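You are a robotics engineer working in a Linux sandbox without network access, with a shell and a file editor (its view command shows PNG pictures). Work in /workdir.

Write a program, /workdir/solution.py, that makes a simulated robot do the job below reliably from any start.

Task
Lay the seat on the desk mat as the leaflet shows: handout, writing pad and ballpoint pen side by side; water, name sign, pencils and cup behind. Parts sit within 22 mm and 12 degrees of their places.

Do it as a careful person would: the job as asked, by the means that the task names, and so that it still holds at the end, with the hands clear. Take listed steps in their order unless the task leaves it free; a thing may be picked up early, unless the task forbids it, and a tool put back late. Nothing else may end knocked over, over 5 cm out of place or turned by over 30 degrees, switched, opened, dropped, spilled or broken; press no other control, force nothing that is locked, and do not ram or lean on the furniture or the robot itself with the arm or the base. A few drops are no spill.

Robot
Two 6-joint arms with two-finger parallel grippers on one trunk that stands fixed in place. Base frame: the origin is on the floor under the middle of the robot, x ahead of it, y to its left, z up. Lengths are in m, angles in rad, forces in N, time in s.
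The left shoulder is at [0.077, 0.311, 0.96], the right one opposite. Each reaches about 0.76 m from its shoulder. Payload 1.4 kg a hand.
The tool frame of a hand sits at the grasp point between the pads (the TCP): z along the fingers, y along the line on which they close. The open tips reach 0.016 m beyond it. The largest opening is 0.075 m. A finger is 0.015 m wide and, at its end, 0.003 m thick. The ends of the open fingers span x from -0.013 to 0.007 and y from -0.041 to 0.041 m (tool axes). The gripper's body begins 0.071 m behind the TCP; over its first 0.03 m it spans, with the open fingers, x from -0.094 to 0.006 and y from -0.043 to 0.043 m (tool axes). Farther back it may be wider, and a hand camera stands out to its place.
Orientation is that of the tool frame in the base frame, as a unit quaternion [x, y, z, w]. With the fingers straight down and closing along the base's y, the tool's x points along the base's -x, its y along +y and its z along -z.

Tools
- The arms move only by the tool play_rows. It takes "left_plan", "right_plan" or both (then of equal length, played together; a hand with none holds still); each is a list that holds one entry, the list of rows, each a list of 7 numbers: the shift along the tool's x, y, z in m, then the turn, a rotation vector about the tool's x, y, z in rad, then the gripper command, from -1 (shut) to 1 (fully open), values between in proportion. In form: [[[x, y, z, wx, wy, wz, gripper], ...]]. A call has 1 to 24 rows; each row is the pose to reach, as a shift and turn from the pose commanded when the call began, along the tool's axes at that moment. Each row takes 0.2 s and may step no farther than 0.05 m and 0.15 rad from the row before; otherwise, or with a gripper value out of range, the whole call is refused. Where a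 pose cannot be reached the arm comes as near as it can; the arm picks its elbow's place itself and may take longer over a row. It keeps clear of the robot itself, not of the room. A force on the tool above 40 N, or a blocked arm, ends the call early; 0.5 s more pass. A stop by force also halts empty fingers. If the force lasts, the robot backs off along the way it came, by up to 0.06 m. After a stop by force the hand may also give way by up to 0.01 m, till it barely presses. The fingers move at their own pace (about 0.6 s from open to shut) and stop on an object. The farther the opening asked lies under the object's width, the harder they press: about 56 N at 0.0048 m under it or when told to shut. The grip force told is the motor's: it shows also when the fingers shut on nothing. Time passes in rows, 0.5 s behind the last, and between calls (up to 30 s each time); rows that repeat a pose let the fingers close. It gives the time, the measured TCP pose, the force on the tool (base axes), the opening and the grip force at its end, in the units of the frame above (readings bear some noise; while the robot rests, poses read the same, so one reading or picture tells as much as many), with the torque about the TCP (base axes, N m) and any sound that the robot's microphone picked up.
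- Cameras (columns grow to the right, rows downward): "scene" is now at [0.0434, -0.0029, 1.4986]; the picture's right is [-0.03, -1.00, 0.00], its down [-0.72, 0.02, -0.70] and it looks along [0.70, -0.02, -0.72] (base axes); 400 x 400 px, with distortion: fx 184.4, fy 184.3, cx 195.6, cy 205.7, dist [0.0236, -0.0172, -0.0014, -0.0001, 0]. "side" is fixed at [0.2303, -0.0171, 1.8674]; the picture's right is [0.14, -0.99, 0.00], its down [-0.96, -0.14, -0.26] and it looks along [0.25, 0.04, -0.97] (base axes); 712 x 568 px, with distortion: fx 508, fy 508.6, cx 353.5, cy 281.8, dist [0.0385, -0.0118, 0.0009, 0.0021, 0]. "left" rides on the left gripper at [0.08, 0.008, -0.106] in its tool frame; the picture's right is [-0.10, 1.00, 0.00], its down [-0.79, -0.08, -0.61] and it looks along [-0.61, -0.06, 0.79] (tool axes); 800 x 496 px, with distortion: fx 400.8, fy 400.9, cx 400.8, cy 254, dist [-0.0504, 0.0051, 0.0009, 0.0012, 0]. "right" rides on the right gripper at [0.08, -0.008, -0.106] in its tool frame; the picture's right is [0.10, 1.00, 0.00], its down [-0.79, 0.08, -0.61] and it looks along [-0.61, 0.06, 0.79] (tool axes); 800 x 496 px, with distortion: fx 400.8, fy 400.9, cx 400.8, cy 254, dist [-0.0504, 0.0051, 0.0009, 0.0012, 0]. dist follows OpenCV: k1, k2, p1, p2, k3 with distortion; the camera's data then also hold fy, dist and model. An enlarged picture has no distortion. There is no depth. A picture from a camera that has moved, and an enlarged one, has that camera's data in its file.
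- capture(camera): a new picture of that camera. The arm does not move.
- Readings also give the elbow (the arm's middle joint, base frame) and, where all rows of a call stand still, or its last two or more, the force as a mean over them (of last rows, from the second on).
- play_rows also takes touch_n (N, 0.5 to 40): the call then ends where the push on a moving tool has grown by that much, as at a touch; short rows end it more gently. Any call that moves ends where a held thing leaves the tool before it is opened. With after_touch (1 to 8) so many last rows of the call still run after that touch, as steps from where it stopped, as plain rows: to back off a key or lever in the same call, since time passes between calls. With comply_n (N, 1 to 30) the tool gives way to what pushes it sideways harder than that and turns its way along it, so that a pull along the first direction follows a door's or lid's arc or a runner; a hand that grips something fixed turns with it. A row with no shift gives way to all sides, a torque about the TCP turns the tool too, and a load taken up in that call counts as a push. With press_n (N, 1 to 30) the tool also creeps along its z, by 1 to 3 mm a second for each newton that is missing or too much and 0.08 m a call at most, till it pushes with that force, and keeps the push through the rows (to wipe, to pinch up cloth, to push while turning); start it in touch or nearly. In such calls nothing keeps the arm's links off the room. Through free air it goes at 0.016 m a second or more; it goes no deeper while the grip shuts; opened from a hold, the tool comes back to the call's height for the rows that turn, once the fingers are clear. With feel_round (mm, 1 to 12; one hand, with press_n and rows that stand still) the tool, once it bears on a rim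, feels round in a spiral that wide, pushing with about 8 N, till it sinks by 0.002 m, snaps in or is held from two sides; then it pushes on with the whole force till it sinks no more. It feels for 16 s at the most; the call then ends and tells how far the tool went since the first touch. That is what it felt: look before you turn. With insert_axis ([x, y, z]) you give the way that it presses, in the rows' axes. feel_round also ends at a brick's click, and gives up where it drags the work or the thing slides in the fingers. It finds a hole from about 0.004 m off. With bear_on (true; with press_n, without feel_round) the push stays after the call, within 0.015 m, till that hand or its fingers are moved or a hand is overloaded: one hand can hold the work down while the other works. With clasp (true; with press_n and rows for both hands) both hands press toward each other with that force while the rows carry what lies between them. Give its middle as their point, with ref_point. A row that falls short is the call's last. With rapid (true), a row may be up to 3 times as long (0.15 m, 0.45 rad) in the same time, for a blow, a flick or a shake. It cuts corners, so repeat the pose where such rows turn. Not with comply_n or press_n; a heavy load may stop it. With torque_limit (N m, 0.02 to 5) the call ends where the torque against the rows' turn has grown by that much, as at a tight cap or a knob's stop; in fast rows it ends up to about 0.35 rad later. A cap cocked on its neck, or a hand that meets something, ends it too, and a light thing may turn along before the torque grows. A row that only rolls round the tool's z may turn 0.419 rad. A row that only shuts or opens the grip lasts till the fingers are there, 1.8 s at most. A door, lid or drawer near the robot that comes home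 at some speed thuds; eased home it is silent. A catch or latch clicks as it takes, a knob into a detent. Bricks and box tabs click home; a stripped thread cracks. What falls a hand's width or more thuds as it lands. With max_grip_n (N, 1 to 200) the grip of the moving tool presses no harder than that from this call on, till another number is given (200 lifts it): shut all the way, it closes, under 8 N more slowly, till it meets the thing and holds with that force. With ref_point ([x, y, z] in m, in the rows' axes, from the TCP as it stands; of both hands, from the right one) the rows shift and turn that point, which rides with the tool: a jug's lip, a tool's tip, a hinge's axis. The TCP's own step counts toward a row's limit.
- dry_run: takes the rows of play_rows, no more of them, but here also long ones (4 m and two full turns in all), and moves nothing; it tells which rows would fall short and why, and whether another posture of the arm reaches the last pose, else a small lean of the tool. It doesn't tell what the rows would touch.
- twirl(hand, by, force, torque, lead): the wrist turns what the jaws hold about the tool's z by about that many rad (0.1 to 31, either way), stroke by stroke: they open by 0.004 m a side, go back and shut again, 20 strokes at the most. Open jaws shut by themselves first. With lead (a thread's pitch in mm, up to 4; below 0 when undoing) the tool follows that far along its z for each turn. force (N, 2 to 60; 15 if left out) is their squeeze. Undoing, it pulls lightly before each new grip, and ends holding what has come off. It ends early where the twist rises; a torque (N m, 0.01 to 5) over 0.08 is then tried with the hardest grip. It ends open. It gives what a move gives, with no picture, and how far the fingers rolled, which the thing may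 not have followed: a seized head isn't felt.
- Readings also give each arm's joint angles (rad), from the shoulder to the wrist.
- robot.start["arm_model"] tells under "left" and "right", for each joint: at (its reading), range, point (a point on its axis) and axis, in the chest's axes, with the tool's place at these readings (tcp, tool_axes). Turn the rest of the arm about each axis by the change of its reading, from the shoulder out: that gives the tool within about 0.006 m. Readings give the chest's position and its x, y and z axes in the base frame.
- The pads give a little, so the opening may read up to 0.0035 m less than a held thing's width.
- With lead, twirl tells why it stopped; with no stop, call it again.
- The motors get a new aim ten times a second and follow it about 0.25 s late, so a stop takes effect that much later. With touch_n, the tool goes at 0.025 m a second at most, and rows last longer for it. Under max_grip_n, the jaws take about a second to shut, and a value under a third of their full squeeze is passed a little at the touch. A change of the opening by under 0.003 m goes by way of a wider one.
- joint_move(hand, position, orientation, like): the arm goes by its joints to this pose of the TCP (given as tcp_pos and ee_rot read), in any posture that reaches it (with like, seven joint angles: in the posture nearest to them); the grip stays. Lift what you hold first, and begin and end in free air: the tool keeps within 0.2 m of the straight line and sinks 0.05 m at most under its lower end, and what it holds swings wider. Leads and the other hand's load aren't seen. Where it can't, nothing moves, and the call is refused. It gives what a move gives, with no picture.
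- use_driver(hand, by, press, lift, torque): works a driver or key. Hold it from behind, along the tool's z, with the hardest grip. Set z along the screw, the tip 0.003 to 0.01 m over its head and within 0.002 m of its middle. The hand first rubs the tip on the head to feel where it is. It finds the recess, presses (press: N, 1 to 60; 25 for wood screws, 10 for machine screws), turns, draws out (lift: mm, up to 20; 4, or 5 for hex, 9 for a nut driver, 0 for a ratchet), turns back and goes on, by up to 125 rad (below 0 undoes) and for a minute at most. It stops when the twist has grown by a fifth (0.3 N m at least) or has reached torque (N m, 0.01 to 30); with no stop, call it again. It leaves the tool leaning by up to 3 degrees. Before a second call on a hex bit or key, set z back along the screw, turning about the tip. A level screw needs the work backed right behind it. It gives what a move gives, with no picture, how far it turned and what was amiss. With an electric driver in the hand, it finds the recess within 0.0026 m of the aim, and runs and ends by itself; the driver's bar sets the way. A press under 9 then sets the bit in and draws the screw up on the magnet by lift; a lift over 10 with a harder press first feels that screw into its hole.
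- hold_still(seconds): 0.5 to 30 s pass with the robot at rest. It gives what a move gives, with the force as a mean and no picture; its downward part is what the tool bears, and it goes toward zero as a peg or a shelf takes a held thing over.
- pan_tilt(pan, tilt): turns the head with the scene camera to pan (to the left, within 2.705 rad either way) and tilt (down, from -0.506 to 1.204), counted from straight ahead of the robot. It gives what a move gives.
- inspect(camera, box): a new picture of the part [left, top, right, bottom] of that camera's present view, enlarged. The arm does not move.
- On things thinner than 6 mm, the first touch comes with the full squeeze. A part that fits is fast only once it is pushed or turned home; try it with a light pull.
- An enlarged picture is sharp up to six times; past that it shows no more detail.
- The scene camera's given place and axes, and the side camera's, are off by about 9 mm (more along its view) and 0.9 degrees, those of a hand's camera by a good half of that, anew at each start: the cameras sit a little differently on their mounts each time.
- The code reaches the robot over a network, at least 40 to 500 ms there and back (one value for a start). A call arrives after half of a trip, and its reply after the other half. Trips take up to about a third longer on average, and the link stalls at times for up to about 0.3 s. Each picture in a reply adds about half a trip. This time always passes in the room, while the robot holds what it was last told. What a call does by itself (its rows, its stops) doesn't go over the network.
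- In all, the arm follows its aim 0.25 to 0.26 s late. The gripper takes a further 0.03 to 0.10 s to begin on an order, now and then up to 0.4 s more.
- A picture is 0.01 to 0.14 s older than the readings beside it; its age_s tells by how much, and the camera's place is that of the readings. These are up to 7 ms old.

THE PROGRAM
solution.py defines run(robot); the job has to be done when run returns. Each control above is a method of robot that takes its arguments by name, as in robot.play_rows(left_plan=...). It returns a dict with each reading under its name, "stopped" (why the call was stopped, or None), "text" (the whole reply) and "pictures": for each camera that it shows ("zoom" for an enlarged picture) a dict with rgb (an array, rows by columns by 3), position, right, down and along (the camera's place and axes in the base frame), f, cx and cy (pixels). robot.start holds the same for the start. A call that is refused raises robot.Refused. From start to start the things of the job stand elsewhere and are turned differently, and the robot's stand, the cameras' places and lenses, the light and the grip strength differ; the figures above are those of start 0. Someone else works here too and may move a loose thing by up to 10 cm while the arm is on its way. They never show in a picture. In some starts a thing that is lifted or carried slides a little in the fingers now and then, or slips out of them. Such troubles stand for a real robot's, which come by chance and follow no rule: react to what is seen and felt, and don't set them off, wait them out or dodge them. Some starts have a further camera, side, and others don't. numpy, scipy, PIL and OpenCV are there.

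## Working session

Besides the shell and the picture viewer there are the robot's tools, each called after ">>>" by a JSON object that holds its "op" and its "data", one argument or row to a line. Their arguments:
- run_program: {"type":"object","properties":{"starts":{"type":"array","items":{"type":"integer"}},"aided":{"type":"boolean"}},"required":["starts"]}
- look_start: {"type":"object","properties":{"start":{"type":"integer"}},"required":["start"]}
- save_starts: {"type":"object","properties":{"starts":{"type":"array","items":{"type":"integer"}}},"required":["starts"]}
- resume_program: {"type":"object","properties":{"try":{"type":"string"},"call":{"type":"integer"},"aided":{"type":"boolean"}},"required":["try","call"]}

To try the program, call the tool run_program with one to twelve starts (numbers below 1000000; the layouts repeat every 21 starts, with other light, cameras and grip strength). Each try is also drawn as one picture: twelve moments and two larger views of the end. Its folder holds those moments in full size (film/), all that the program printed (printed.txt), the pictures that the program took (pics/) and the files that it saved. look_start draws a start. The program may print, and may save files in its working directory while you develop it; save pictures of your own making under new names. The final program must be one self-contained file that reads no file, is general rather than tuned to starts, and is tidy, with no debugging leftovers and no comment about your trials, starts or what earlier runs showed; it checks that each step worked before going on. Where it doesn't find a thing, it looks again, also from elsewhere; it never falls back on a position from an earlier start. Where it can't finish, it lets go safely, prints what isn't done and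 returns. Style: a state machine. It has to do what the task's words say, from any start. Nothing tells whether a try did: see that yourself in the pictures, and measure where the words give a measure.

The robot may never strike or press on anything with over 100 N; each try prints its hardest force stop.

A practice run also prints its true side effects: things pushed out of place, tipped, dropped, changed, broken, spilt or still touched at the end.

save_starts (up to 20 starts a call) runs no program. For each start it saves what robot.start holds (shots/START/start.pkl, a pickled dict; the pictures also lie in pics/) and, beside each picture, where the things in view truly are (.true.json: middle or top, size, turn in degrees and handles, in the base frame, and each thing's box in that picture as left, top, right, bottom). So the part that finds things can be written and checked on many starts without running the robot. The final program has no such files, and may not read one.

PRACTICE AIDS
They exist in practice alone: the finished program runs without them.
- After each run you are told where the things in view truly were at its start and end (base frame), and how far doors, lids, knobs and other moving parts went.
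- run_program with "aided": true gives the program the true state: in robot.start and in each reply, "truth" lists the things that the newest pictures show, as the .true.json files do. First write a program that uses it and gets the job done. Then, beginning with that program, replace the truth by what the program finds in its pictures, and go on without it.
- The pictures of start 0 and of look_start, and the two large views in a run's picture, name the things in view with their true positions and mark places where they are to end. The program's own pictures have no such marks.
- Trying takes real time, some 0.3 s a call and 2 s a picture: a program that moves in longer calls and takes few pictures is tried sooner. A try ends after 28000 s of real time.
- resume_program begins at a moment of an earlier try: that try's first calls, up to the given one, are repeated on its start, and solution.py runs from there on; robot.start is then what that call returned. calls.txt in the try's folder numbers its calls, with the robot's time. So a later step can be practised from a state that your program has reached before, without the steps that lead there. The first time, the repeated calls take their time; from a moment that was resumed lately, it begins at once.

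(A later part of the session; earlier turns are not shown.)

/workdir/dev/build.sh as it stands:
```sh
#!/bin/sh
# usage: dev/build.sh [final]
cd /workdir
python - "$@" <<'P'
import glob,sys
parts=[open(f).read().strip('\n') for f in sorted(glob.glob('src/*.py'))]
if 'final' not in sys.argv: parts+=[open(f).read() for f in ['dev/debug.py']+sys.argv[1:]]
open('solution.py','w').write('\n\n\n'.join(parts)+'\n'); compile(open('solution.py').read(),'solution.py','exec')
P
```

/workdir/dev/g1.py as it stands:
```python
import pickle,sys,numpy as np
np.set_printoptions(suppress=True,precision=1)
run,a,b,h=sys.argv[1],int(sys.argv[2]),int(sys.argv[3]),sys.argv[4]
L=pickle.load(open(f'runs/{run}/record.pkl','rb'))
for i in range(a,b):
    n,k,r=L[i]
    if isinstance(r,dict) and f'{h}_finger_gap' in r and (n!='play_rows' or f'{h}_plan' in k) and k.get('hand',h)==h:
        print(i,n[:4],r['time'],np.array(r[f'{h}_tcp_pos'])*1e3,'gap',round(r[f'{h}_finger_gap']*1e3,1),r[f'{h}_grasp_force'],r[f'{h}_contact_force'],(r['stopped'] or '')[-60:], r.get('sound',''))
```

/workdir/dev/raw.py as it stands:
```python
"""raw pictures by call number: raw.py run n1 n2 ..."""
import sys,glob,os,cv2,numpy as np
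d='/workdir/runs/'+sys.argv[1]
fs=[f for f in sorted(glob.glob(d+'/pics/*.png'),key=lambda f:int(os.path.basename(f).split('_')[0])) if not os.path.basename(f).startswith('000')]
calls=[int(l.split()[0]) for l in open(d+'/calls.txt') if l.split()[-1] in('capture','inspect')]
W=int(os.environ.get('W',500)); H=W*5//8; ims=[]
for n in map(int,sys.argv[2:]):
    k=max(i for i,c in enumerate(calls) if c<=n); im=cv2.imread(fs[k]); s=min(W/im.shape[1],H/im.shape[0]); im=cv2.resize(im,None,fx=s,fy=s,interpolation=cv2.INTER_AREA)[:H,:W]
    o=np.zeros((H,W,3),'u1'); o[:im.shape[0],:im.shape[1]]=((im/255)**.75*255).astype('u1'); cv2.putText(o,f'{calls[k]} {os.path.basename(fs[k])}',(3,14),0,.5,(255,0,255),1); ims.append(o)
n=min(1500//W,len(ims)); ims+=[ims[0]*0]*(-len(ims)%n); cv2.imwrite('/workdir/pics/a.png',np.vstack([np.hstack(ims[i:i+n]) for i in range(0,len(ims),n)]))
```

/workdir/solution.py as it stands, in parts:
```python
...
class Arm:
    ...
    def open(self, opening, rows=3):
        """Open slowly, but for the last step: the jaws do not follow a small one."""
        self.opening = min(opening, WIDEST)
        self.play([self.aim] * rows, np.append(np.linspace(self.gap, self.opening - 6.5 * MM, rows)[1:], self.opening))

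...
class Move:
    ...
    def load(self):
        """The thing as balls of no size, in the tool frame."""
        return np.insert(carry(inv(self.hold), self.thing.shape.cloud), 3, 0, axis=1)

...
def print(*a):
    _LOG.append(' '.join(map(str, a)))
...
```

```bash
cd /workdir && cat src/70_planner.py | sed -n 1,330p
```

```text
# ---------------------------------------------------------------- planning

TABLE = box((-215, 700), (-1200, 440), (-60, 0))
# The arms keep out of the room behind the mat, where the leaflet leans, off the rest of the table, and beyond its end.
KEEP_OUT = [Solid(np.array([(x, y, z) for y in (-130, 340) for x, z in ((208, 0), (290, 300), (600, 0), (600, 300))]) * MM),
            box((330, 700), (-1200, -130), (0, 130)), box((60, 700), (-1200, -660), (0, 30)),
            box((20, 600), (490, 900), (-300, 230))]
ROBOT_BODY = [box((-200, 145), (-400, 400), (700, 895)), box((-60, 78), (-58, 58), (895, 1600))]
FINGER_COUNT = 2 * len(FINGER_BALLS)
LAY_ANGLE, SHED_ANGLE = 25 * DEG, 42 * DEG
MOVE_COST, BLOCKER_COST = 4.0, 7.0
IN_THE_WAY = 2 * MM
SQUARELY, WELL, ROUGHLY = (12 * MM, 6 * DEG), (19 * MM, 9.5 * DEG), (42 * MM, 29 * DEG)


class Kind(Enum):
    HERE = auto()
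    PLACE = auto()
    ASIDE = auto()
    AIR = auto()


@dataclass(eq=False)
class Stop:
    """A pose at which a thing may be taken or let go."""
    kind: Kind
    pose: np.ndarray
    cost: float = 0.0
    berth: Berth = None
    giver: Arm = None       # the arm that brings the thing, where the other one takes it over

    @property
    def lift(self):
        return 0.02 + (self.berth.depth if self.berth else 0.01)


@dataclass(eq=False)
class Move:
    """One arm takes a thing from start to end; hold is the tool's pose in the thing's frame."""
    thing: Thing
    arm: Arm
    grips: Grips
    hold: np.ndarray
    start: Stop
    end: Stop
    blockers: list
    keep_clear: tuple = ()

    @property
    def release(self):
        return min(self.grips.width[1] + 7 * MM, WIDEST)

    @property
    def load(self):
        """The thing as balls of no size, in the tool frame."""
        return np.insert(carry(inv(self.hold), self.thing.shape.cloud), 3, 0, axis=1)

    def is_gripped(self):
        return self.grips.width[0] < self.arm.gap < self.grips.width[1] and self.arm.is_holding

    def over_mouth(self, height):
        """The tool's pose when the thing's lower end is this high over the mouth of the berth that it is to go into."""
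        return self.end.pose @ pose((self.end.berth.depth + height) * UP) @ self.hold

    def room_needed(self):
        return (self.thing.solids(self.end.pose) + self.thing.solids(self.thing.final_pose)
                + hand_room(self.start.pose @ self.hold, self.end.pose @ self.hold))


@dataclass(eq=False)
class Push:
    """One arm shifts a thing with its fingertips; start and end are poses of the tool."""
    thing: Thing
    arm: Arm
    opening: float
    start: np.ndarray
    end: np.ndarray
    blockers: list

    def room_needed(self):
        return self.thing.way_home() + hand_room(self.start, self.end)


@contextmanager
def supposing(thing, T):
    """Plan as if the thing were at this pose."""
    actual, thing.pose = thing.pose, T
    yield
    thing.pose = actual


def hand_room(*tools):
    return [solid.at(hovering(tool, distance)) for tool in tools for distance in (0, 0.05) for solid in hand_solids(WIDEST)]


def leaning(T, pivot, angle):
    """The pose turned about its own x, through a pivot in its own frame."""
    return T @ pose(pivot) @ turn("x", angle) @ pose(-np.asarray(pivot))


def hovering(tools, distance=0.05):
    return pose(distance * unit(0.6 * UP - tools[..., :3, 2])) @ tools


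def tipped_up(sheet_pose, angle):
    """A flat sheet's pose once its right edge is lifted."""
    return leaning(sheet_pose, (0, HANDOUT.corners[:, 1].max(), 0), -angle)


def shedding(sheet_pose, tools):
    """The poses in which the open hand lowers a tipped-up sheet's edge on one finger and draws that finger out."""
    flat = tipped_up(sheet_pose, -LAY_ANGLE)
    steep = turn("x", LAY_ANGLE - SHED_ANGLE) @ inv(flat) @ tools
    tip = carry(steep, FINGER_BALLS[:2, :3] * [1, -1, 1] - [0, WIDEST / 2, 0])
    shift = np.stack([np.zeros(tip.shape[:-2]), HANDOUT.corners[:, 1].min() - tip[..., 1].max(-1),
                      6 * MM - tip[..., 2].min(-1)], -1)
    return [flat @ pose(shift + [0, under, 0]) @ steep for under in (10 * MM, -14 * MM)]


def reach_cost(q):
    room = joint_room(q)
    return np.where(room > 0.03, 20 * np.maximum(0.33 - room, 0) ** 2 + 0.1 * norm(q[..., 4:] - REST[4:]), np.inf)


def closeness_cost(gap, wanted=0.014):
    return np.where(gap > 0.5 * MM, 2.5 * np.maximum(1 - gap / wanted, 0) ** 2, np.inf)


def gaps_to(things, arm, tools, opening):
    """For each pose of the tool, how near the arm comes to each of the things."""
    centres, radii = arm.balls(arm.solve_roughly(tools), hand_balls(opening))
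    return np.array([clearance(centres, radii, thing.solids()) for thing in things]).reshape(-1, len(tools)).T


def blocking_cost(gaps):
    return np.where(gaps < IN_THE_WAY, BLOCKER_COST, closeness_cost(gaps)).sum(1)


class Planner:
    """Chooses grips, stops and routes that the arms can reach without touching anything."""

    def __init__(self, world, arms, stand):
        self.world, self.arms, self.stand = world, arms, stand
        self.room = [TABLE, *MAT.solids, *KEEP_OUT, *(solid.at(stand) for solid in ROBOT_BODY)]
        self.random = np.random.default_rng(0)

    def obstacles(self, arm, *without):
        return self.room + self.world.solids(*without) + [s for a in self.arms if a is not arm for s in a.solids()]

    def pose_costs(self, arm, tools, opening, solids):
        """What it costs to have the tool at each pose; fingers may come as near to the floor as they like."""
        q = arm.solve_roughly(tools)
        cost = reach_cost(q)
        live = np.isfinite(cost)
        centres, radii = arm.balls(q[live], hand_balls(opening))
        is_finger = np.zeros(len(radii))
        is_finger[-FINGER_COUNT - len(PALM_BALLS):-len(PALM_BALLS)] = 1
        floors = [solid for solid in solids if solid.high[2] < FLOOR_TOP]
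        if live.any():
            gap = np.minimum(clearance(centres, radii, [solid for solid in solids if solid not in floors]),
                             clearance(centres, radii - 0.02 * is_finger, floors))
            cost[live] += closeness_cost(np.where(clearance(centres, radii, floors) > -0.8 * MM, gap, 0))
        return cost

    # ---- where a thing may go

    def berth_stops(self, kind, thing, berths):
        """The plate may lean in its slot, which lets the hand reach farther."""
        leans = (0, -3, 3, -6, 6) if thing.shape is PLATE else (0,)
        return [Stop(kind, leaning(berth.pose, berth.depth * UP, lean * DEG), (lean / 3) ** 2, berth)
                for berth in self.world.vacant(berths, thing) for lean in leans]

    def places(self, thing, loose):
        if thing.seats:
            return self.berth_stops(Kind.PLACE, thing, thing.seats)
        if thing.shape is FOOT:
            return self.foot_places(thing, loose)
        yaws = [0] if thing.is_round else [0, -7, 7, -14, 14] if thing.is_sheet else [0, -4, 4]
        offsets = grid([0, -5, -9, -13], [0, -5, 5], yaws)
        poses = [pose(thing.place[:3, 3]) @ at(x, y, 0, yaw) @ pose(rotation=thing.place[:3, :3]) for x, y, yaw in offsets]
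        return [Stop(Kind.PLACE, tipped_up(T, LAY_ANGLE) if thing.is_sheet else T, norm(offset / [7, 7, 3]) ** 2)
                for T, offset in zip(poses, offsets)]

    def foot_places(self, foot, loose):
        """Where the plate can be put in. That may ask for a foot set short and turned, to be pushed square afterwards.

        A foot that is let down on its near edge can be set farther than a level one.
        """
        plate = next(part for part in self.world.parts if part.seats and part.seats[0].host is foot)
        offsets = [(x, yaw) for x in (0, -4, -8, -12, -16, -24, -32) for yaw in range(-16, 17, 2) if abs(yaw) <= 3 - x / 2]
        offsets += itertools.product((-6, -16), (-24, -19, -14, 14, 19, 24))
        stops = [Stop(Kind.PLACE, at(x, 0, 0) @ foot.place @ turn("z", yaw * DEG),
                      (x / 9) ** 2 + (yaw / 5) ** 2 if x > -20 and abs(yaw) < 11 else 15 + abs(yaw) / 8 + abs(x + 18) / 8)
                 for x, yaw in offsets]
        margin = 7 if foot.set_down else 4
        if plate.berth in plate.stock:
            seat = leaning(plate.seats[0].local, plate.seats[0].depth * UP, -4 * DEG)
            way = [Stop(Kind.HERE, plate.pose, berth=plate.berth), *self.meeting_points(plate),
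                   *(Stop(Kind.PLACE, at(margin, 0, 0) @ stop.pose @ seat, berth=plate.seats[0]) for stop in stops)]
            search = WaySearch(self, plate, way, list(itertools.product(self.arms, plate.grips)), loose)
            with supposing(foot, foot.place):
                for index in range(len(way)):
                    search.check(index)
            arrival = np.min([layer[0] for layer in search.layers()], 0)[-len(stops):]
            stops = [replace(stop, cost=stop.cost + min(cost, 60)) for stop, cost in zip(stops, arrival)]
        return [replace(stop, pose=leaning(stop.pose, (0, FOOT.corners[:, 1].max(), 0), -lean * DEG), cost=stop.cost + lean / 12)
                for stop in stops for lean in (0, 7, 13, 18)]

    def meeting_points(self, thing):
        """Where the plate, which cannot be set down on its way, may pass from one hand to the other."""
        points = grid([0.36, 0.43], [-0.04, 0.04], [0], [70, 90, 110]) if thing.shape is PLATE else []
        poses = [pose(carry(self.stand, point[:3]) * [1, 1, 0] + 0.15 * UP) @ turn("z", point[3] * DEG) for point in points]
        return [Stop(Kind.AIR, T, 2.0 * (T[0, 3] < TABLE.low[0] + 0.08), giver=arm) for T in poses for arm in self.arms]

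    def free_spots(self, thing, earlier, keep_clear):
        """Level spots on which the thing is out of the way, if it can be also of the parts to be laid before it."""
        if thing.is_sheet or thing.shape is PLATE:
            return []
        board = self.world.supports[0]
        points = [grid(np.arange(-0.135, 0.14, 0.027), np.arange(-0.18, 0.19, 0.03), [0]), self.world.bare_spots]
        if board.pose is not None:
            points.append(carry(board.pose, grid(np.arange(-0.12, 0.13, 0.02), [-0.03, -0.015, 0, 0.02], [0])))
        poses = []
        for attitude in thing.attitudes[:1 if thing.pose[2, 2] > 0.5 else None]:
            yaws = np.zeros(1) if attitude is UPRIGHT and thing.is_round else ANY_TURN[:len(thing.yaws)]
            poses.append((pose(np.vstack(points))[:, None] @ turn("z", yaws) @ thing.standing(attitude)).reshape(-1, 4, 4))
        poses = np.vstack(poses)
        poses = poses[self.random.permutation(len(poses))[:4000]]
        cloud = carry(poses, thing.shape.cloud)
        heights = self.world.heights(cloud + 7 * MM * unit(cloud - cloud.mean(1, keepdims=True)))
        gap = clearance(cloud, 0, [solid for solid in self.world.solids(thing) if solid.high[2] > FLOOR_TOP], 0.06)
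        cost = closeness_cost(gap - 0.014, 0.046) + 0.3 * self.random.random(len(poses))
        cost += 12 * cloud[..., 2].max(1) * (heights[:, 0] > 0) + (heights[:, 0] > 6 * MM) + 20 * (thing.shape is PENCIL)
        cost += 2 * (norm(poses[:, :3, 3] - thing.middle) + norm(poses[:, :3, 3] - thing.final_pose[:3, 3]))
        for part in earlier:
            cost += 5 * np.clip(1.3 - clearance(cloud, 0, part.solids(part.final_pose), 0.04) / 0.03, 0, 1)
        usable = (np.ptp(heights, axis=1) < MM) & (clearance(cloud, 0, keep_clear) > 0.02) & np.isfinite(cost)
        usable &= (norm((poses[:, :2, 3] - thing.final_pose[:2, 3])) > 0.045) & (cloud[..., 0].min(1) > TABLE.low[0] + 0.045)
        order = np.argsort(np.where(usable, cost, np.inf))[:usable.sum()]
        order = np.r_[order[:150], order[150::len(order) // 400 + 1]]
        return [Stop(Kind.ASIDE, raised(poses[k], heights[k, 0]), cost[k]) for k in order]

    # ---- what to do next

    def plan(self, thing, loose, earlier=(), keep_clear=(), hands=None, in_hand=False):
        """The first move on the best way to the thing's place, or None. With keep_clear, that move sets it aside."""
        stops = [Stop(Kind.HERE, thing.pose, berth=thing.berth)]
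        stops += [] if keep_clear and thing.seats else self.places(thing, loose)
        hands = hands or list(itertools.product(self.arms, thing.grips))
        if not keep_clear:
            cost, move = WaySearch(self, thing, stops, hands, loose, in_hand).best()
            if move and cost - BLOCKER_COST * len(move.blockers) - min(stop.cost for stop in stops[1:]) < 2.4 * MOVE_COST:
                return move
        stops += self.meeting_points(thing) + self.free_spots(thing, earlier, keep_clear)
        if thing.seats and thing.berth not in thing.stock:
            stops += self.berth_stops(Kind.ASIDE, thing, thing.stock)
        move = WaySearch(self, thing, stops, hands, loose, in_hand, bool(keep_clear)).best()[1]
        return move and replace(move, keep_clear=keep_clear)

    def ease(self, thing, loose):
        """The cost of the best grip on the thing where it is, once the loose things are out of the way."""
        search = WaySearch(self, thing, [Stop(Kind.HERE, thing.pose)], list(itertools.product(self.arms, thing.grips)), loose)
        search.check(0)
        return np.min(search.table[0] - BLOCKER_COST * search.checked[0][1].sum(1))

    def shut_in(self, move, loose):
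        """The loose things that a hand can take now, but hardly once the move is made."""
        thing = move.thing
        if isinstance(move, Push) or move.end.kind is Kind.ASIDE or thing.is_sheet:
            return []
        others = [other for other in loose if other is not thing]
        near = [other for other in others if norm(other.middle - thing.final_pose[:3, 3]) < 0.25]
        before = [self.ease(other, others) for other in near]
        with supposing(thing, thing.final_pose):
            after = [self.ease(other, others) for other in near]
        return [other for other, now, then in zip(near, before, after) if then > max(now + 1.5, 2.5)]

    def under_sheets(self, sheet, to_do, loose):
        """The loose things that stand where sheets are still to go, or by a fallen one's way and not beneath it."""
        places = [solid for part in to_do if part.is_sheet for solid in part.solids(part.place)]
        under = [other for other in loose if other.gap_to(places) < 4 * MM]
        if sheet.berth:
            return under
        return [other for other in loose
                if (other in under or other.gap_to(sheet.way_home()) < 15 * MM) and np.isfinite(self.ease(other, loose))]

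    def next_step(self, to_do):
        """The next Move or Push toward laying the first of the parts. It may be one that gets another out of the way."""
        thing, keep_clear, parts = to_do[0], [], self.world.parts
        loose = [part for part in to_do if part.pose is not None and not part.berth and not part.is_sheet]
        while True:
            step, room = None, thing.way_home()
            loose = [part for part in loose if part is not thing]
            blockers = self.under_sheets(thing, to_do, loose) if thing.is_sheet else self.world.riders(thing)
            if thing.shape is FOOT and blockers and thing.is_within(*ROUGHLY):
                step = self.squaring_push(thing, loose)
                if not step and thing.is_within(*WELL):
                    return None
            elif not blockers:
                earlier = [part for part in parts[:parts.index(thing)] if part in to_do]
                step = self.plan(thing, loose, earlier, keep_clear) or self.way_round(thing, loose)
                if not step:
                    return None
            if step:
                blockers, room = step.blockers or self.shut_in(step, loose), step.room_needed()
            if not blockers or (step and step.thing is not thing):
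                return step
            thing, keep_clear = blockers[0], keep_clear + room

    def way_round(self, thing, loose):
        """What may help a thing for which there is no move: pushing it, or setting the plate's foot anew."""
        if thing.is_sheet and not thing.berth:
            return self.sliding_push(thing, loose)
        if np.isinf(self.ease(thing, loose)):
            return self.turning_push(thing, loose)
        if thing.shape is PLATE and thing.berth in thing.stock:
            return self.next_step([thing.seats[0].host, thing, *loose])
        return None

    def best_push(self, thing, loose, opening, choices):
        """The cheapest of the pushes (start, end, cost) that an arm can make, or None."""
        if not choices:
            return None
        starts, ends, costs = map(np.array, zip(*choices))
        stations = [raised(starts, 0.04), starts, (starts + ends) / 2, ends]
        table, blocked = [], []
        for arm in self.arms:
            before, after = self.obstacles(arm, *loose), self.obstacles(arm, thing, *self.world.riders(thing), *loose)
            cost = [self.pose_costs(arm, tools, opening, solids) for tools, solids in zip(stations, (before, before, after, after))]
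            gaps = np.min([gaps_to(loose, arm, tools, opening) for tools in stations], 0)
```

```bash
cd /workdir && grep -n -A12 "pick pen" runs/026_start183/log.txt | cut -c1-170 | head -30; grep "choose" runs/026_start183/log.txt | cut -c1-100 | tail -16; cat dev/debug.py | head -70
```

```text
24:#153 t250 pick pencil block right h8t10>h-90t10 ASIDE [-157. -135.    3.]>[ 135. -150.    3.]
25-  #156 sight BLOCK 100/86/100 0 -1 0 0 0 0
26-  #156 sight BLOCK 99/85/100 0 -2 3 0 0 0
27-#161 t275 carry gap 29.5
28-  #164 fit_held BLOCK 100/80/81 -2 0 1 0 0 0
29-#164 t281 set_down 
30-#179 t292 choose unseen:name plate off [-1. -0. -0.] False
31-#179 t292 pick handout right h5t0>h-0t65 PLACE [ -64. -285.   82.]>[-40. 119.  34.]
32-  #182 sight HANDOUT 96/92/44 -2 -4 0 0 0 0
33-  #182 sight HANDOUT 93/92/44 -2 -3 -2 0 0 0
34-#187 t314 carry gap 3.6
35-CARRY: the right arm was stopped: stopped in row 8 (right hand): the held thing left the tool; the commanded pose is now the measured one
36-#188 t319 recover 
--
409:#401 t729 pick pen left h-0t40>h-0t40 PLACE [ 36. 372.  19.]>[-111. -170.    9.]
410-  #404 sight PEN 99/83/90 3 1 0 0 0 0
411-  #404 sight PEN 88/71/78 2 3 -16 0 0 0
412-#409 t760 carry gap 9.5
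413-  #412 fit_held PEN 92/81/68 0 0 -2 0 0 0
414-#412 t768 set_down 
415-  #428 fit_freely PAD 86/93/100 0 0 0 0 0 0
416-  #428 fit_freely PAD 86/93/100 0 0 0 0 0 0
417-  #428 fit_freely PAD 86/93/100 0 0 0 0 0 0
418-  #428 fit_freely PAD 86/93/100 0 0 0 0 0 0
419-#428 t782 choose  off [-3. 10.  0.] False
420-#428 t782 pick sign foot left h-90t25>h-90t25 PLACE [135. 121.   3.]>[120.  55.   3.]
421-  #432 sight FOOT 96/94/90 -1 -1 0 0 0 0
--
460:#511 t928 pick pencil block right h-90t15>h-90t15 PLACE [ 135. -150.    3.]>[120. -70.   3.]
461-  #514 sight BLOCK 98/87/100 0 1 0 0 0 0
#95 t149 choose unseen:name plate
#127 t212 choose unseen:name plate off [ 0.  0. -0.] False
#153 t250 choose unseen:name plate off [-3.  6. -0.] False
#179 t292 choose unseen:name plate off [-1. -0. -0.] False
#203 t326 choose  off [ -39. -278.   37.] False
#358 t636 choose  off [ -15. -133.   -0.] False
#428 t782 choose  off [-3. 10.  0.] False
#455 t832 choose  off [ 0. -1. -0.] False
#484 t881 choose  off [-1.  1. -0.] True
#511 t928 choose  off [-7. -8. -0.] False
#537 t967 choose  off [-1.  1. -0.] False
#581 t1042 choose  off [-0. -1. -0.] True
#625 t1114 choose  off [ 1. -0. -0.] True
#651 t1159 choose  off [ 5. -3.  0.] False
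#677 t1204 choose  off [ 0.  1. -0.] False
#716 t1279 choose  off [-1. -0.  4.] True
# ---- development only
import pickle as _pickle, time as _time, traceback as _tb
np.set_printoptions(suppress=True, linewidth=200, precision=1)
class _Recorder:
    def __init__(s, robot):
        s.r, s.Refused, s.start, s.log, s.t = robot, robot.Refused, robot.start, [], 0
        s.keep('start', {}, robot.start)
    def keep(s, name, kw, reply):
        if isinstance(reply, dict):
            s.t = reply.get('time', s.t)
            reply = dict(reply, pictures={k: {a: b for a, b in p.items() if a != 'rgb'} for k, p in reply.get('pictures', {}).items()})
        s.log.append((name, kw, reply))
    def __getattr__(s, name):
        def call(**kw):
            try: reply = getattr(s.r, name)(**kw)
            except s.Refused as e:
                s.keep(name, kw, str(e)); raise
            s.keep(name, kw, reply); return reply
        return call
_R = [None]
_LOG = []
import builtins as _b
def print(*a):
    _LOG.append(' '.join(map(str, a)))
def _mm(T): return (to_twist(T) * [1e3, 1e3, 1e3, 57.3, 57.3, 57.3]).round(1)
def _desc(T): return f'h{np.degrees(np.arctan2(-T[0,1],T[1,1])):.0f}t{np.degrees(np.arccos(-T[2,2])):.0f}'
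def _wrap(state):
    name = state.name.lower(); f = getattr(Job, name)
    def g(self):
        m = self.step; x = ''
        if name == 'push': x = f'{m.thing.name} {m.arm.name} {_desc(m.start)} {(m.start[:3,3]*1e3).round()}>{(m.end[:3,3]*1e3).round()} from {_mm(m.thing.pose)}'
        if name == 'carry': x = f'gap {m.arm.gap*1e3:.1f}'
        if name == 'search': x = ' '.join(t.name for t in self.wanted)
        if name == 'pick': x = f'{m.thing.name} {m.arm.name} {_desc(m.start.pose@m.hold)}>{_desc(m.end.pose@m.hold)} {m.end.kind.name} {(m.start.pose[:3,3]*1e3).round()}>{(m.end.pose[:3,3]*1e3).round()}'
        if name == 'choose':
            x = ' '.join('unseen:' + t.name for t in self.unseen)
            if isinstance(m, Move) and m.thing.pose is not None: x += f' off {((m.thing.middle - carry(tipped_up(m.end.pose, -LAY_ANGLE) if m.thing.is_sheet else m.end.pose, m.thing.shape.middle)) * 1e3).round()} {bool(m.thing.berth)}'
        if x or name not in ('look', 'choose', 'withdraw'): print(f'#{len(_R[0].log)} t{_R[0].t:.0f} {name} {x}')
        return f(self)
    setattr(Job, name, g)
for _s in State:
    if _s is not State.DONE: _wrap(_s)
_SHAPES = {id(v): k for k, v in list(globals().items()) if isinstance(v, Shape)}
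_HOOK = [None]
def _logged(f):
    def _fit(shape, T, views, others, frame, search, sigma):
        fit = f(shape, T, views, others, frame, search, sigma)
        who = _tb.extract_stack(limit=2)[0].name
        who = who.replace('<genexpr>', 'sight')
        if who not in ('fit', 'locate_camera', 'fit_in_hand'):
            print(f'  #{len(_R[0].log)} {who} {_SHAPES.get(id(shape))} {fit.edges*100:.0f}/{fit.colour*100:.0f}/{fit.seen*100:.0f}', *_mm(inv(frame) @ fit.pose @ inv(T) @ frame).round().astype(int))
            if _HOOK[0]: _HOOK[0](who, shape, T, views, others, frame, search, sigma, fit)
        return fit
    return _fit
fit_shape, fit_in_hand = _logged(fit_shape), _logged(fit_in_hand)
_lag = Arm.lag.fget
def _l(self):
    print('   lag', _tb.extract_stack(limit=2)[0].name, *((self.tool - self.tool_at(self.aim))[:3, 3] * 1e3).round(1)); return _lag(self)
Arm.lag = property(_l)
_update = Calibration.update
def _u(self):
    n = _update(self)
    if _tb.extract_stack(limit=2)[0].name == 'is_sound': print('   agree', n, 'of', len(self.sightings), self.arm.offset * 1e3)
    return n
Calibration.update = _u
def run(robot):
    _R[0] = _Recorder(robot); _R.append(Job(_R[0]))
    try: _R[1].run()
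    except Exception: print(_tb.format_exc())
    finally:
```

```bash
cd /workdir && for d in runs/01[689]_* runs/02[036]_*; do awk '/pick pen /{p=$5" "$6" "$7} /choose/{if(p!=""){s=$0; sub(/.*off/,"",s); sub(/False/,"",s); gsub(/[. ]+/," ",s); printf "%s%s; ", substr(p,1,1) substr(p,index(p," ")), s; p=""}}' $d/log.txt | sed 's/ PLACE//;s/h-\?[0-9]*t[0-9]*>//'; done | fold -w 220; echo; grep -E "capture|inspect" runs/026_start183/calls.txt | awk '$1>400 && $1<430' | tr '\n' ';'; W=750 python dev/raw.py 026_start183 403 411 420 421
```

```text
l h-0t50 [-1 -0 0 ] ; l h-0t45 [ 1 -1 0 ] ; l h4t40 [-0 2 0 ] ; l h-0t50 [ 2 -3 0 ] ; l h-30t25 ASIDE [-0 -2 0 ] ; r h-28t10>h-0t10 [6 4 0 ] ; l h-0t5 ASIDE [ 0 -2 -0 ] ; r h-0t0>h-0t0 [1 2 0 ] ; l h-0t20 [ 2 -0 0 ] ; l 
h-0t20 [ 4 -2 0 ] ; l h-0t15 [3 1 0 ] ; l h-15t30 ASIDE [1 0 3 ] ; r h-15t3>h-0t5 [1 1 0 ] ; l h-0t45 [ 1 -2 0 ] ; l h-0t40 [-2 1 0 ] ; l h-0t50 [ 3 -2 0 ] ; l h-0t45 [-1 -2 0 ] ; l h4t40 [ 0 -1 0 ] ; l h-0t50 [-3 -3 0 ]
 ; l h-0t35 [0 1 0 ] ; l h-0t35 [-3 -1 0 ] ; l h-15t25 ASIDE [-4 -3 -0 ] ; r h-13t10>h-0t10 [3 1 0 ] ; l h-15t15 ASIDE [-1 -0 -0 ] ; r h-15t0>h-0t0 [5 2 0 ] ; l h30t5 ASIDE [ 3 -0 -0 ] ; r h30t0>h-0t0 [2 2 0 ] ; l h15t20
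 ASIDE [-6 -3 -0 ] ; r h15t5>h-0t5 [5 2 0 ] ; l h-0t45 [-2 -0 0 ] ; l h-0t20 [0 1 0 ] ; l h-0t50 [ 3 -2 0 ] ; l h-0t40 [-0 -2 0 ] ; l h-0t5 [5 5 0 ] ; l h-15t35 ASIDE [ 1 -2 -0 ] ; r h-17t15>h-0t15 [3 1 0 ] ; l h-0t40 [-
1 -0 0 ] ; l h-0t20 [ 3 -2 0 ] ; l h-0t15 [ 2 -2 0 ] ; l h-0t50 [ 1 -4 0 ] ; l h-0t40 [-2 0 0 ] ; l h-0t40 [-6 11 0 ] ; l h-0t50 [-5 -1 0 ] ; l h-0t45 [-5 -3 0 ] ; l h4t40 [ 5 -1 0 ] ; l h-0t50 [ 5 -2 0 ] ; l h-0t35 [2 1
 0 ] ; l h-0t35 [ 3 -2 0 ] ; l h-30t35 ASIDE [ 2 -2 0 ] ; r h-29t5>h-0t5 [5 2 0 ] ; l h15t15 ASIDE [-0 -2 -0 ] ; r h15t5>h-0t5 [3 3 0 ] ; l h30t5 ASIDE [-0 -6 -0 ] ; r h30t0>h-0t0 [2 2 0 ] ; l h-0t45 [-12 1 0 ] ; l h-0t4
5 [-4 -0 0 ] ; l h-0t20 [ 2 -1 0 ] ; l h-0t5 [3 4 0 ] ; l h-15t35 ASIDE [-4 -1 -0 ] ; r h-15t15>h-0t15 [5 3 0 ] ; l h4t40 [-0 -0 0 ] ; l h-0t50 [ 0 -3 0 ] ; l h-0t35 [4 1 0 ] ; l h-0t35 [-2 -0 0 ] ; l h-60t30 ASIDE [-0 6
 -0 ] ; r h-60t5>h-0t5 [4 3 0 ] ; l h-0t35 [-0 -1 0 ] ; l h30t5 ASIDE [ 1 -6 -0 ] ; r h30t0>h-0t0 [2 2 0 ] ; l h-4t40 [-6 3 0 ] ; l h-0t45 [-0 -2 0 ] ; l h-0t20 [5 1 0 ] ; l h-0t5 [4 3 0 ] ; l h-0t35 ASIDE [-6 -2 -0 ] ; 
r h-0t15>h-0t15 [4 2 0 ] ; l h-0t40 [ 4 -0 0 ] ; l h-0t20 [ 2 -1 0 ] ; l h-0t15 [4 0 0 ] ; l h-0t50 [ 3 -3 0 ] ; l h-0t40 [1 0 0 ] ; l h-0t40 [-3 10 0 ] ; l h-0t50 [ 1 -1 0 ] ; l h-0t45 [ 3 -1 0 ] ; l h4t40 [-2 1 0 ] ; l
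 h-0t50 [2 1 0 ] ; l h-0t35 [-1 2 0 ] ; l h-0t35 [-5 -1 0 ] ; 
403 751.5 s capture;411 768.1 s capture;418 781.9 s inspect;419 782.1 s inspect;420 782.3 s inspect;421 782.5 s inspect;422 782.7 s inspect;423 782.9 s inspect;424 783.1 s inspect;425 783.4 s inspect;426 783.6 s inspect;427 783.8 s inspect;
```

View /workdir/pics/a.png

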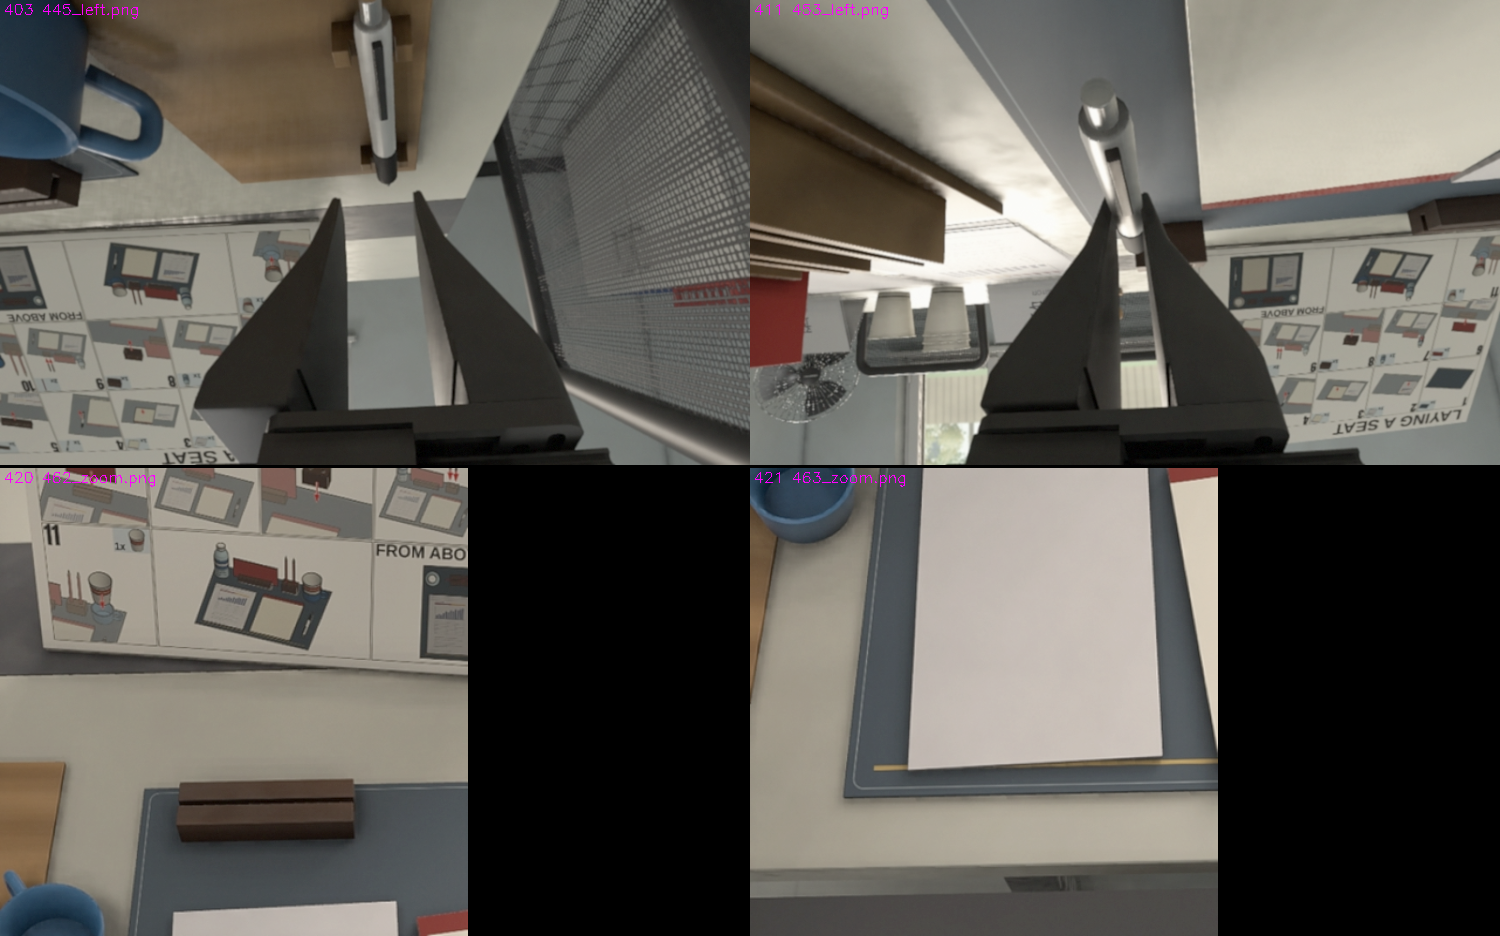

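```bash
cd /workdir && python dev/g1.py 026_start183 184 190 right | cut -c1-110; grep -n -A4 -E "^(SORTER|HANDOUT|PAD)" src/20_shapes.py | cut -c1-200; python - <<'E'
import pickle,numpy as np
R=pickle.load(open('runs/026_start183/record.pkl','rb'))
rows=np.array(R[187][1]['right_plan'][0]).round(5).tolist()
open('dev/x3.py','w').write(f'''ROWS={rows}
def run(robot):
    rows=[r[:6]+[-0.72 if J<=i+1<J+2 else -1] for i,r in enumerate(ROWS[:E])]
    r=robot.play_rows(right_plan=[rows]); print(r["right_tcp_pos"],r["right_finger_gap"],r["stopped"])
    robot.hold_still(seconds=1)
''')
E
(echo "J,E=5,8"; cat dev/x3.py) > solution.py
```

```text
184 play 311.0 [ 339.6 -307.7  894.2] gap 3.6 30.6 [-0.8, -0.7, 0.3]  
185 play 312.0 [ 339.6 -307.7  894.2] gap 3.6 30.7 [-0.2, -0.7, 0.5]  
186 play 314.3 [ 341.2 -308.3  952. ] gap 3.6 31.0 [0.2, 0.4, -2.2]  
187 play 318.8 [ 365.1 -234.8  931.7] gap 0.0 38.8 [4.4, -0.6, -1.0] ng left the tool; the commanded pose is n
188 hold 319.9 [ 365.3 -235.   931.9] gap 0.0 38.4 [-0.4, 0.7, -0.3]  
189 hold 321.1 [ 365.3 -235.1  931.9] gap 0.0 38.1 [0.0, 1.8, 0.5]  
73:SORTER_SLOTS = {"handout": 80, "pad": 35, "plate": -10}
74:SORTER_HOLES = [(-92, -70), (-56, -70)]
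75:SORTER = Shape([box((-110, 110), (-100, 100), (0, 8), "oak"), box((-106, -42), (-82, -58), (8, 43), "oak")],
76-               spacing=5 * MM)
77:SORTER.solids = SORTER.skins + [box((-75, 75), (y - 11, y + 11), (8, 43)) for y in SORTER_SLOTS.values()]
78:HANDOUT = Shape([box((-105, 105), (-74, 74), (0, 4), "white")], spacing=6 * MM, creases=False)
79:PAD = Shape([box((-105, 105), (-74, 74), (0, 5.8), "white"), box((88, 105), (-74, 74), (5.8, 6), "wine")],
80-            [box((-105, 105), (-74, 74), (0, 6))], spacing=6 * MM, creases=False, key="wine")
81-PEN = Shape([turned([(3, 0), (3, 7)], "any", 16), turned([(5.3, 7), (5.3, 90)], "white", 16),
82-             turned([(5.8, 90), (5.8, 123)], "black", 16), turned([(4.6, 123), (0.8, 141)], "any", 16)],
83-            [turned([(5.5, 0), (5.5, 125), (1, 141)], sides=8)], spacing=3 * MM, creases=False, key="black")
```

>>> {"op": "resume_program", "data": {
  "try": "026_start183",
  "call": 186
}}

```text
start 183: the program ran to its end; ended at 318 s after 2 calls; force stops 0; side effects: none; picture: runs/030_start183/film.png
truly, at the start (base frame, m): handout booklet middle [0.341, -0.307, 0.832], turned 103.0 degrees; blank writing pad middle [0.345, -0.352, 0.832], turned 103.0 degrees; ballpoint pen middle [0.51, 0.346, 0.77], turned 89.0 degrees; sign foot middle [0.297, 0.129, 0.764], turned 59.0 degrees; name plate middle [0.348, -0.397, 0.798], turned 5.0 degrees; sealed water bottle middle [0.444, -0.156, 0.82], turned -161.0 degrees; pencil block middle [0.248, -0.16, 0.77], turned 9.0 degrees; pencil middle [0.262, -0.465, 0.831], turned -85.0 degrees; pencil middle [0.298, -0.462, 0.831], turned -85.0 degrees; cup holder middle [0.445, 0.236, 0.772], turned 36.0 degrees; guest cup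 middle [0.305, 0.308, 0.793], turned -91.0 degrees; paper sorter middle [0.347, -0.387, 0.771], turned -85.0 degrees; serving board middle [0.43, 0.306, 0.758], turned -91.0 degrees; desk mat middle [0.405, -0.025, 0.751], turned -90.0 degrees; chart handout middle [0.635, -0.386, 0.75], its own corners [[0.481, -0.289, 0.75], [0.492, -0.499, 0.75], [0.789, -0.483, 0.75], [0.778, -0.273, 0.75]], 100% lying open; chart handout middle [0.638, -0.393, 0.751], its own corners [[0.492, -0.284, 0.751], [0.487, -0.494, 0.751], [0.784, -0.502, 0.751], [0.789, -0.292, 0.751]], 100% lying open
truly, at the end (base frame, m): handout booklet middle [0.347, -0.296, 0.803], turned -86.0 degrees; blank writing pad middle [0.345, -0.355, 0.832], turned -85.0 degrees; ballpoint pen middle [0.51, 0.346, 0.77], turned 89.0 degrees; sign foot middle [0.54, 0.095, 0.764], turned 90.0 degrees; name plate middle [0.348, -0.397, 0.798], turned 5.0 degrees; sealed water bottle middle [0.412, -0.528, 0.817], turned 156.0 degrees; pencil block middle [0.539, -0.174, 0.77], turned -90.0 degrees; pencil middle [0.262, -0.465, 0.831], turned -85.0 degrees; pencil middle [0.298, -0.462, 0.831], turned -85.0 degrees; cup holder middle [0.445, 0.236, 0.772], turned 36.0 degrees; guest cup middle [0.305, 0.308, 0.793], turned -91.0 degrees; paper sorter middle [0.347, -0.387, 0.771], turned -85.0 degrees; desk mat middle [0.405, -0.025, 0.751], turned -90.0 degrees; chart handout middle [0.635, -0.386, 0.75], its own corners [[0.481, -0.289, 0.75], [0.492, -0.499, 0.75], [0.789, -0.483, 0.75], [0.778, -0.273, 0.75]], 100% lying open; chart handout middle [0.641, -0.388, 0.752], its own corners [[0.489, -0.288, 0.752], [0.496, -0.498, 0.752], [0.793, -0.488, 0.752], [0.786, -0.278, 0.752]], 100% lying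 open; chart handout middle [0.638, -0.393, 0.751], its own corners [[0.492, -0.284, 0.751], [0.487, -0.494, 0.751], [0.784, -0.502, 0.751], [0.789, -0.292, 0.751]], 100% lying open
truly, parts that move: head chair seat turns from 0 (shut) to 90 (open) degrees: 0 at the start, 0 to 0 on the way, 0 at the end
[0.3809, -0.1998, 0.9209] 0.0001 None
```

```bash
cd /workdir && (echo "J,E=3,6"; cat dev/x3.py) > solution.py
```

```text
(no output)
```

>>> {"op": "resume_program", "data": {
  "try": "026_start183",
  "call": 186
}}

```text
start 183: the program ran to its end; ended at 318 s after 2 calls; force stops 0; side effects: none; picture: runs/031_start183/film.png
truly, at the start (base frame, m): handout booklet middle [0.341, -0.307, 0.832], turned 103.0 degrees; blank writing pad middle [0.345, -0.352, 0.832], turned 103.0 degrees; ballpoint pen middle [0.51, 0.346, 0.77], turned 89.0 degrees; sign foot middle [0.297, 0.129, 0.764], turned 59.0 degrees; name plate middle [0.348, -0.397, 0.798], turned 5.0 degrees; sealed water bottle middle [0.444, -0.156, 0.82], turned -161.0 degrees; pencil block middle [0.248, -0.16, 0.77], turned 9.0 degrees; pencil middle [0.262, -0.465, 0.831], turned -85.0 degrees; pencil middle [0.298, -0.462, 0.831], turned -85.0 degrees; cup holder middle [0.445, 0.236, 0.772], turned 36.0 degrees; guest cup middle [0.305, 0.308, 0.793], turned -91.0 degrees; paper sorter middle [0.347, -0.387, 0.771], turned -85.0 degrees; serving board middle [0.43, 0.306, 0.758], turned -91.0 degrees; desk mat middle [0.405, -0.025, 0.751], turned -90.0 degrees; chart handout middle [0.635, -0.386, 0.75], its own corners [[0.481, -0.289, 0.75], [0.492, -0.499, 0.75], [0.789, -0.483, 0.75], [0.778, -0.273, 0.75]], 100% lying open; chart handout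 middle [0.638, -0.393, 0.751], its own corners [[0.492, -0.284, 0.751], [0.487, -0.494, 0.751], [0.784, -0.502, 0.751], [0.789, -0.292, 0.751]], 100% lying open
truly, at the end (base frame, m): handout booklet middle [0.346, -0.295, 0.803], turned -87.0 degrees; blank writing pad middle [0.345, -0.355, 0.832], turned -85.0 degrees; ballpoint pen middle [0.51, 0.346, 0.77], turned 89.0 degrees; sign foot middle [0.54, 0.095, 0.764], turned 90.0 degrees; name plate middle [0.348, -0.397, 0.798], turned 5.0 degrees; sealed water bottle middle [0.412, -0.528, 0.817], turned 156.0 degrees; pencil block middle [0.539, -0.174, 0.77], turned -90.0 degrees; pencil middle [0.262, -0.465, 0.831], turned -85.0 degrees; pencil middle [0.298, -0.462, 0.831], turned -85.0 degrees; cup holder middle [0.445, 0.236, 0.772], turned 36.0 degrees; guest cup middle [0.305, 0.308, 0.793], turned -91.0 degrees; paper sorter middle [0.348, -0.387, 0.771], turned -85.0 degrees; desk mat middle [0.405, -0.025, 0.751], turned -90.0 degrees; chart handout middle [0.635, -0.386, 0.75], its own corners [[0.481, -0.289, 0.75], [0.492, -0.499, 0.75], [0.789, -0.483, 0.75], [0.778, -0.273, 0.75]], 100% lying open; chart handout middle [0.641, -0.388, 0.752], its own corners [[0.489, -0.288, 0.752], [0.496, -0.498, 0.752], [0.793, -0.488, 0.752], [0.786, -0.278, 0.752]], 100% lying open; chart handout middle [0.638, -0.393, 0.751], its own corners [[0.492, -0.284, 0.751], [0.487, -0.494, 0.751], [0.784, -0.502, 0.751], [0.789, -0.292, 0.751]], 100% lying open
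[0.3664, -0.2324, 0.9315] 0.0001 None
```

```bash
cd /workdir && sh dev/build.sh && cat dev/rpa.sh && ls /tmp/fits && (OMP_NUM_THREADS=1 nohup sh -c 'for r in 026_start183 025_start218 025_start225; do python dev/rp.py $r; done' >/tmp/rp.log 2>&1 &)
```

```text
cd /workdir; export OMP_NUM_THREADS=1; for a in "$@"; do ls runs | grep "^$a"; done | xargs -P2 -n1 python dev/rp.py
008_start15
008_start4
012_start10
012_start9
015_start63
015_start64
015_start65
015_start66
015_start68
015_start69
015_start71
015_start73
016_start100
016_start102
016_start96
016_start98
017_start105
017_start106
017_start108
017_start110
017_start113
017_start114
017_start115
017_start120
018_start124
018_start132
019_start141
020_start150
021_start157
021_start158
021_start159
021_start160
021_start161
021_start162
021_start163
021_start164
025_start210
025_start211
025_start212
025_start213
```

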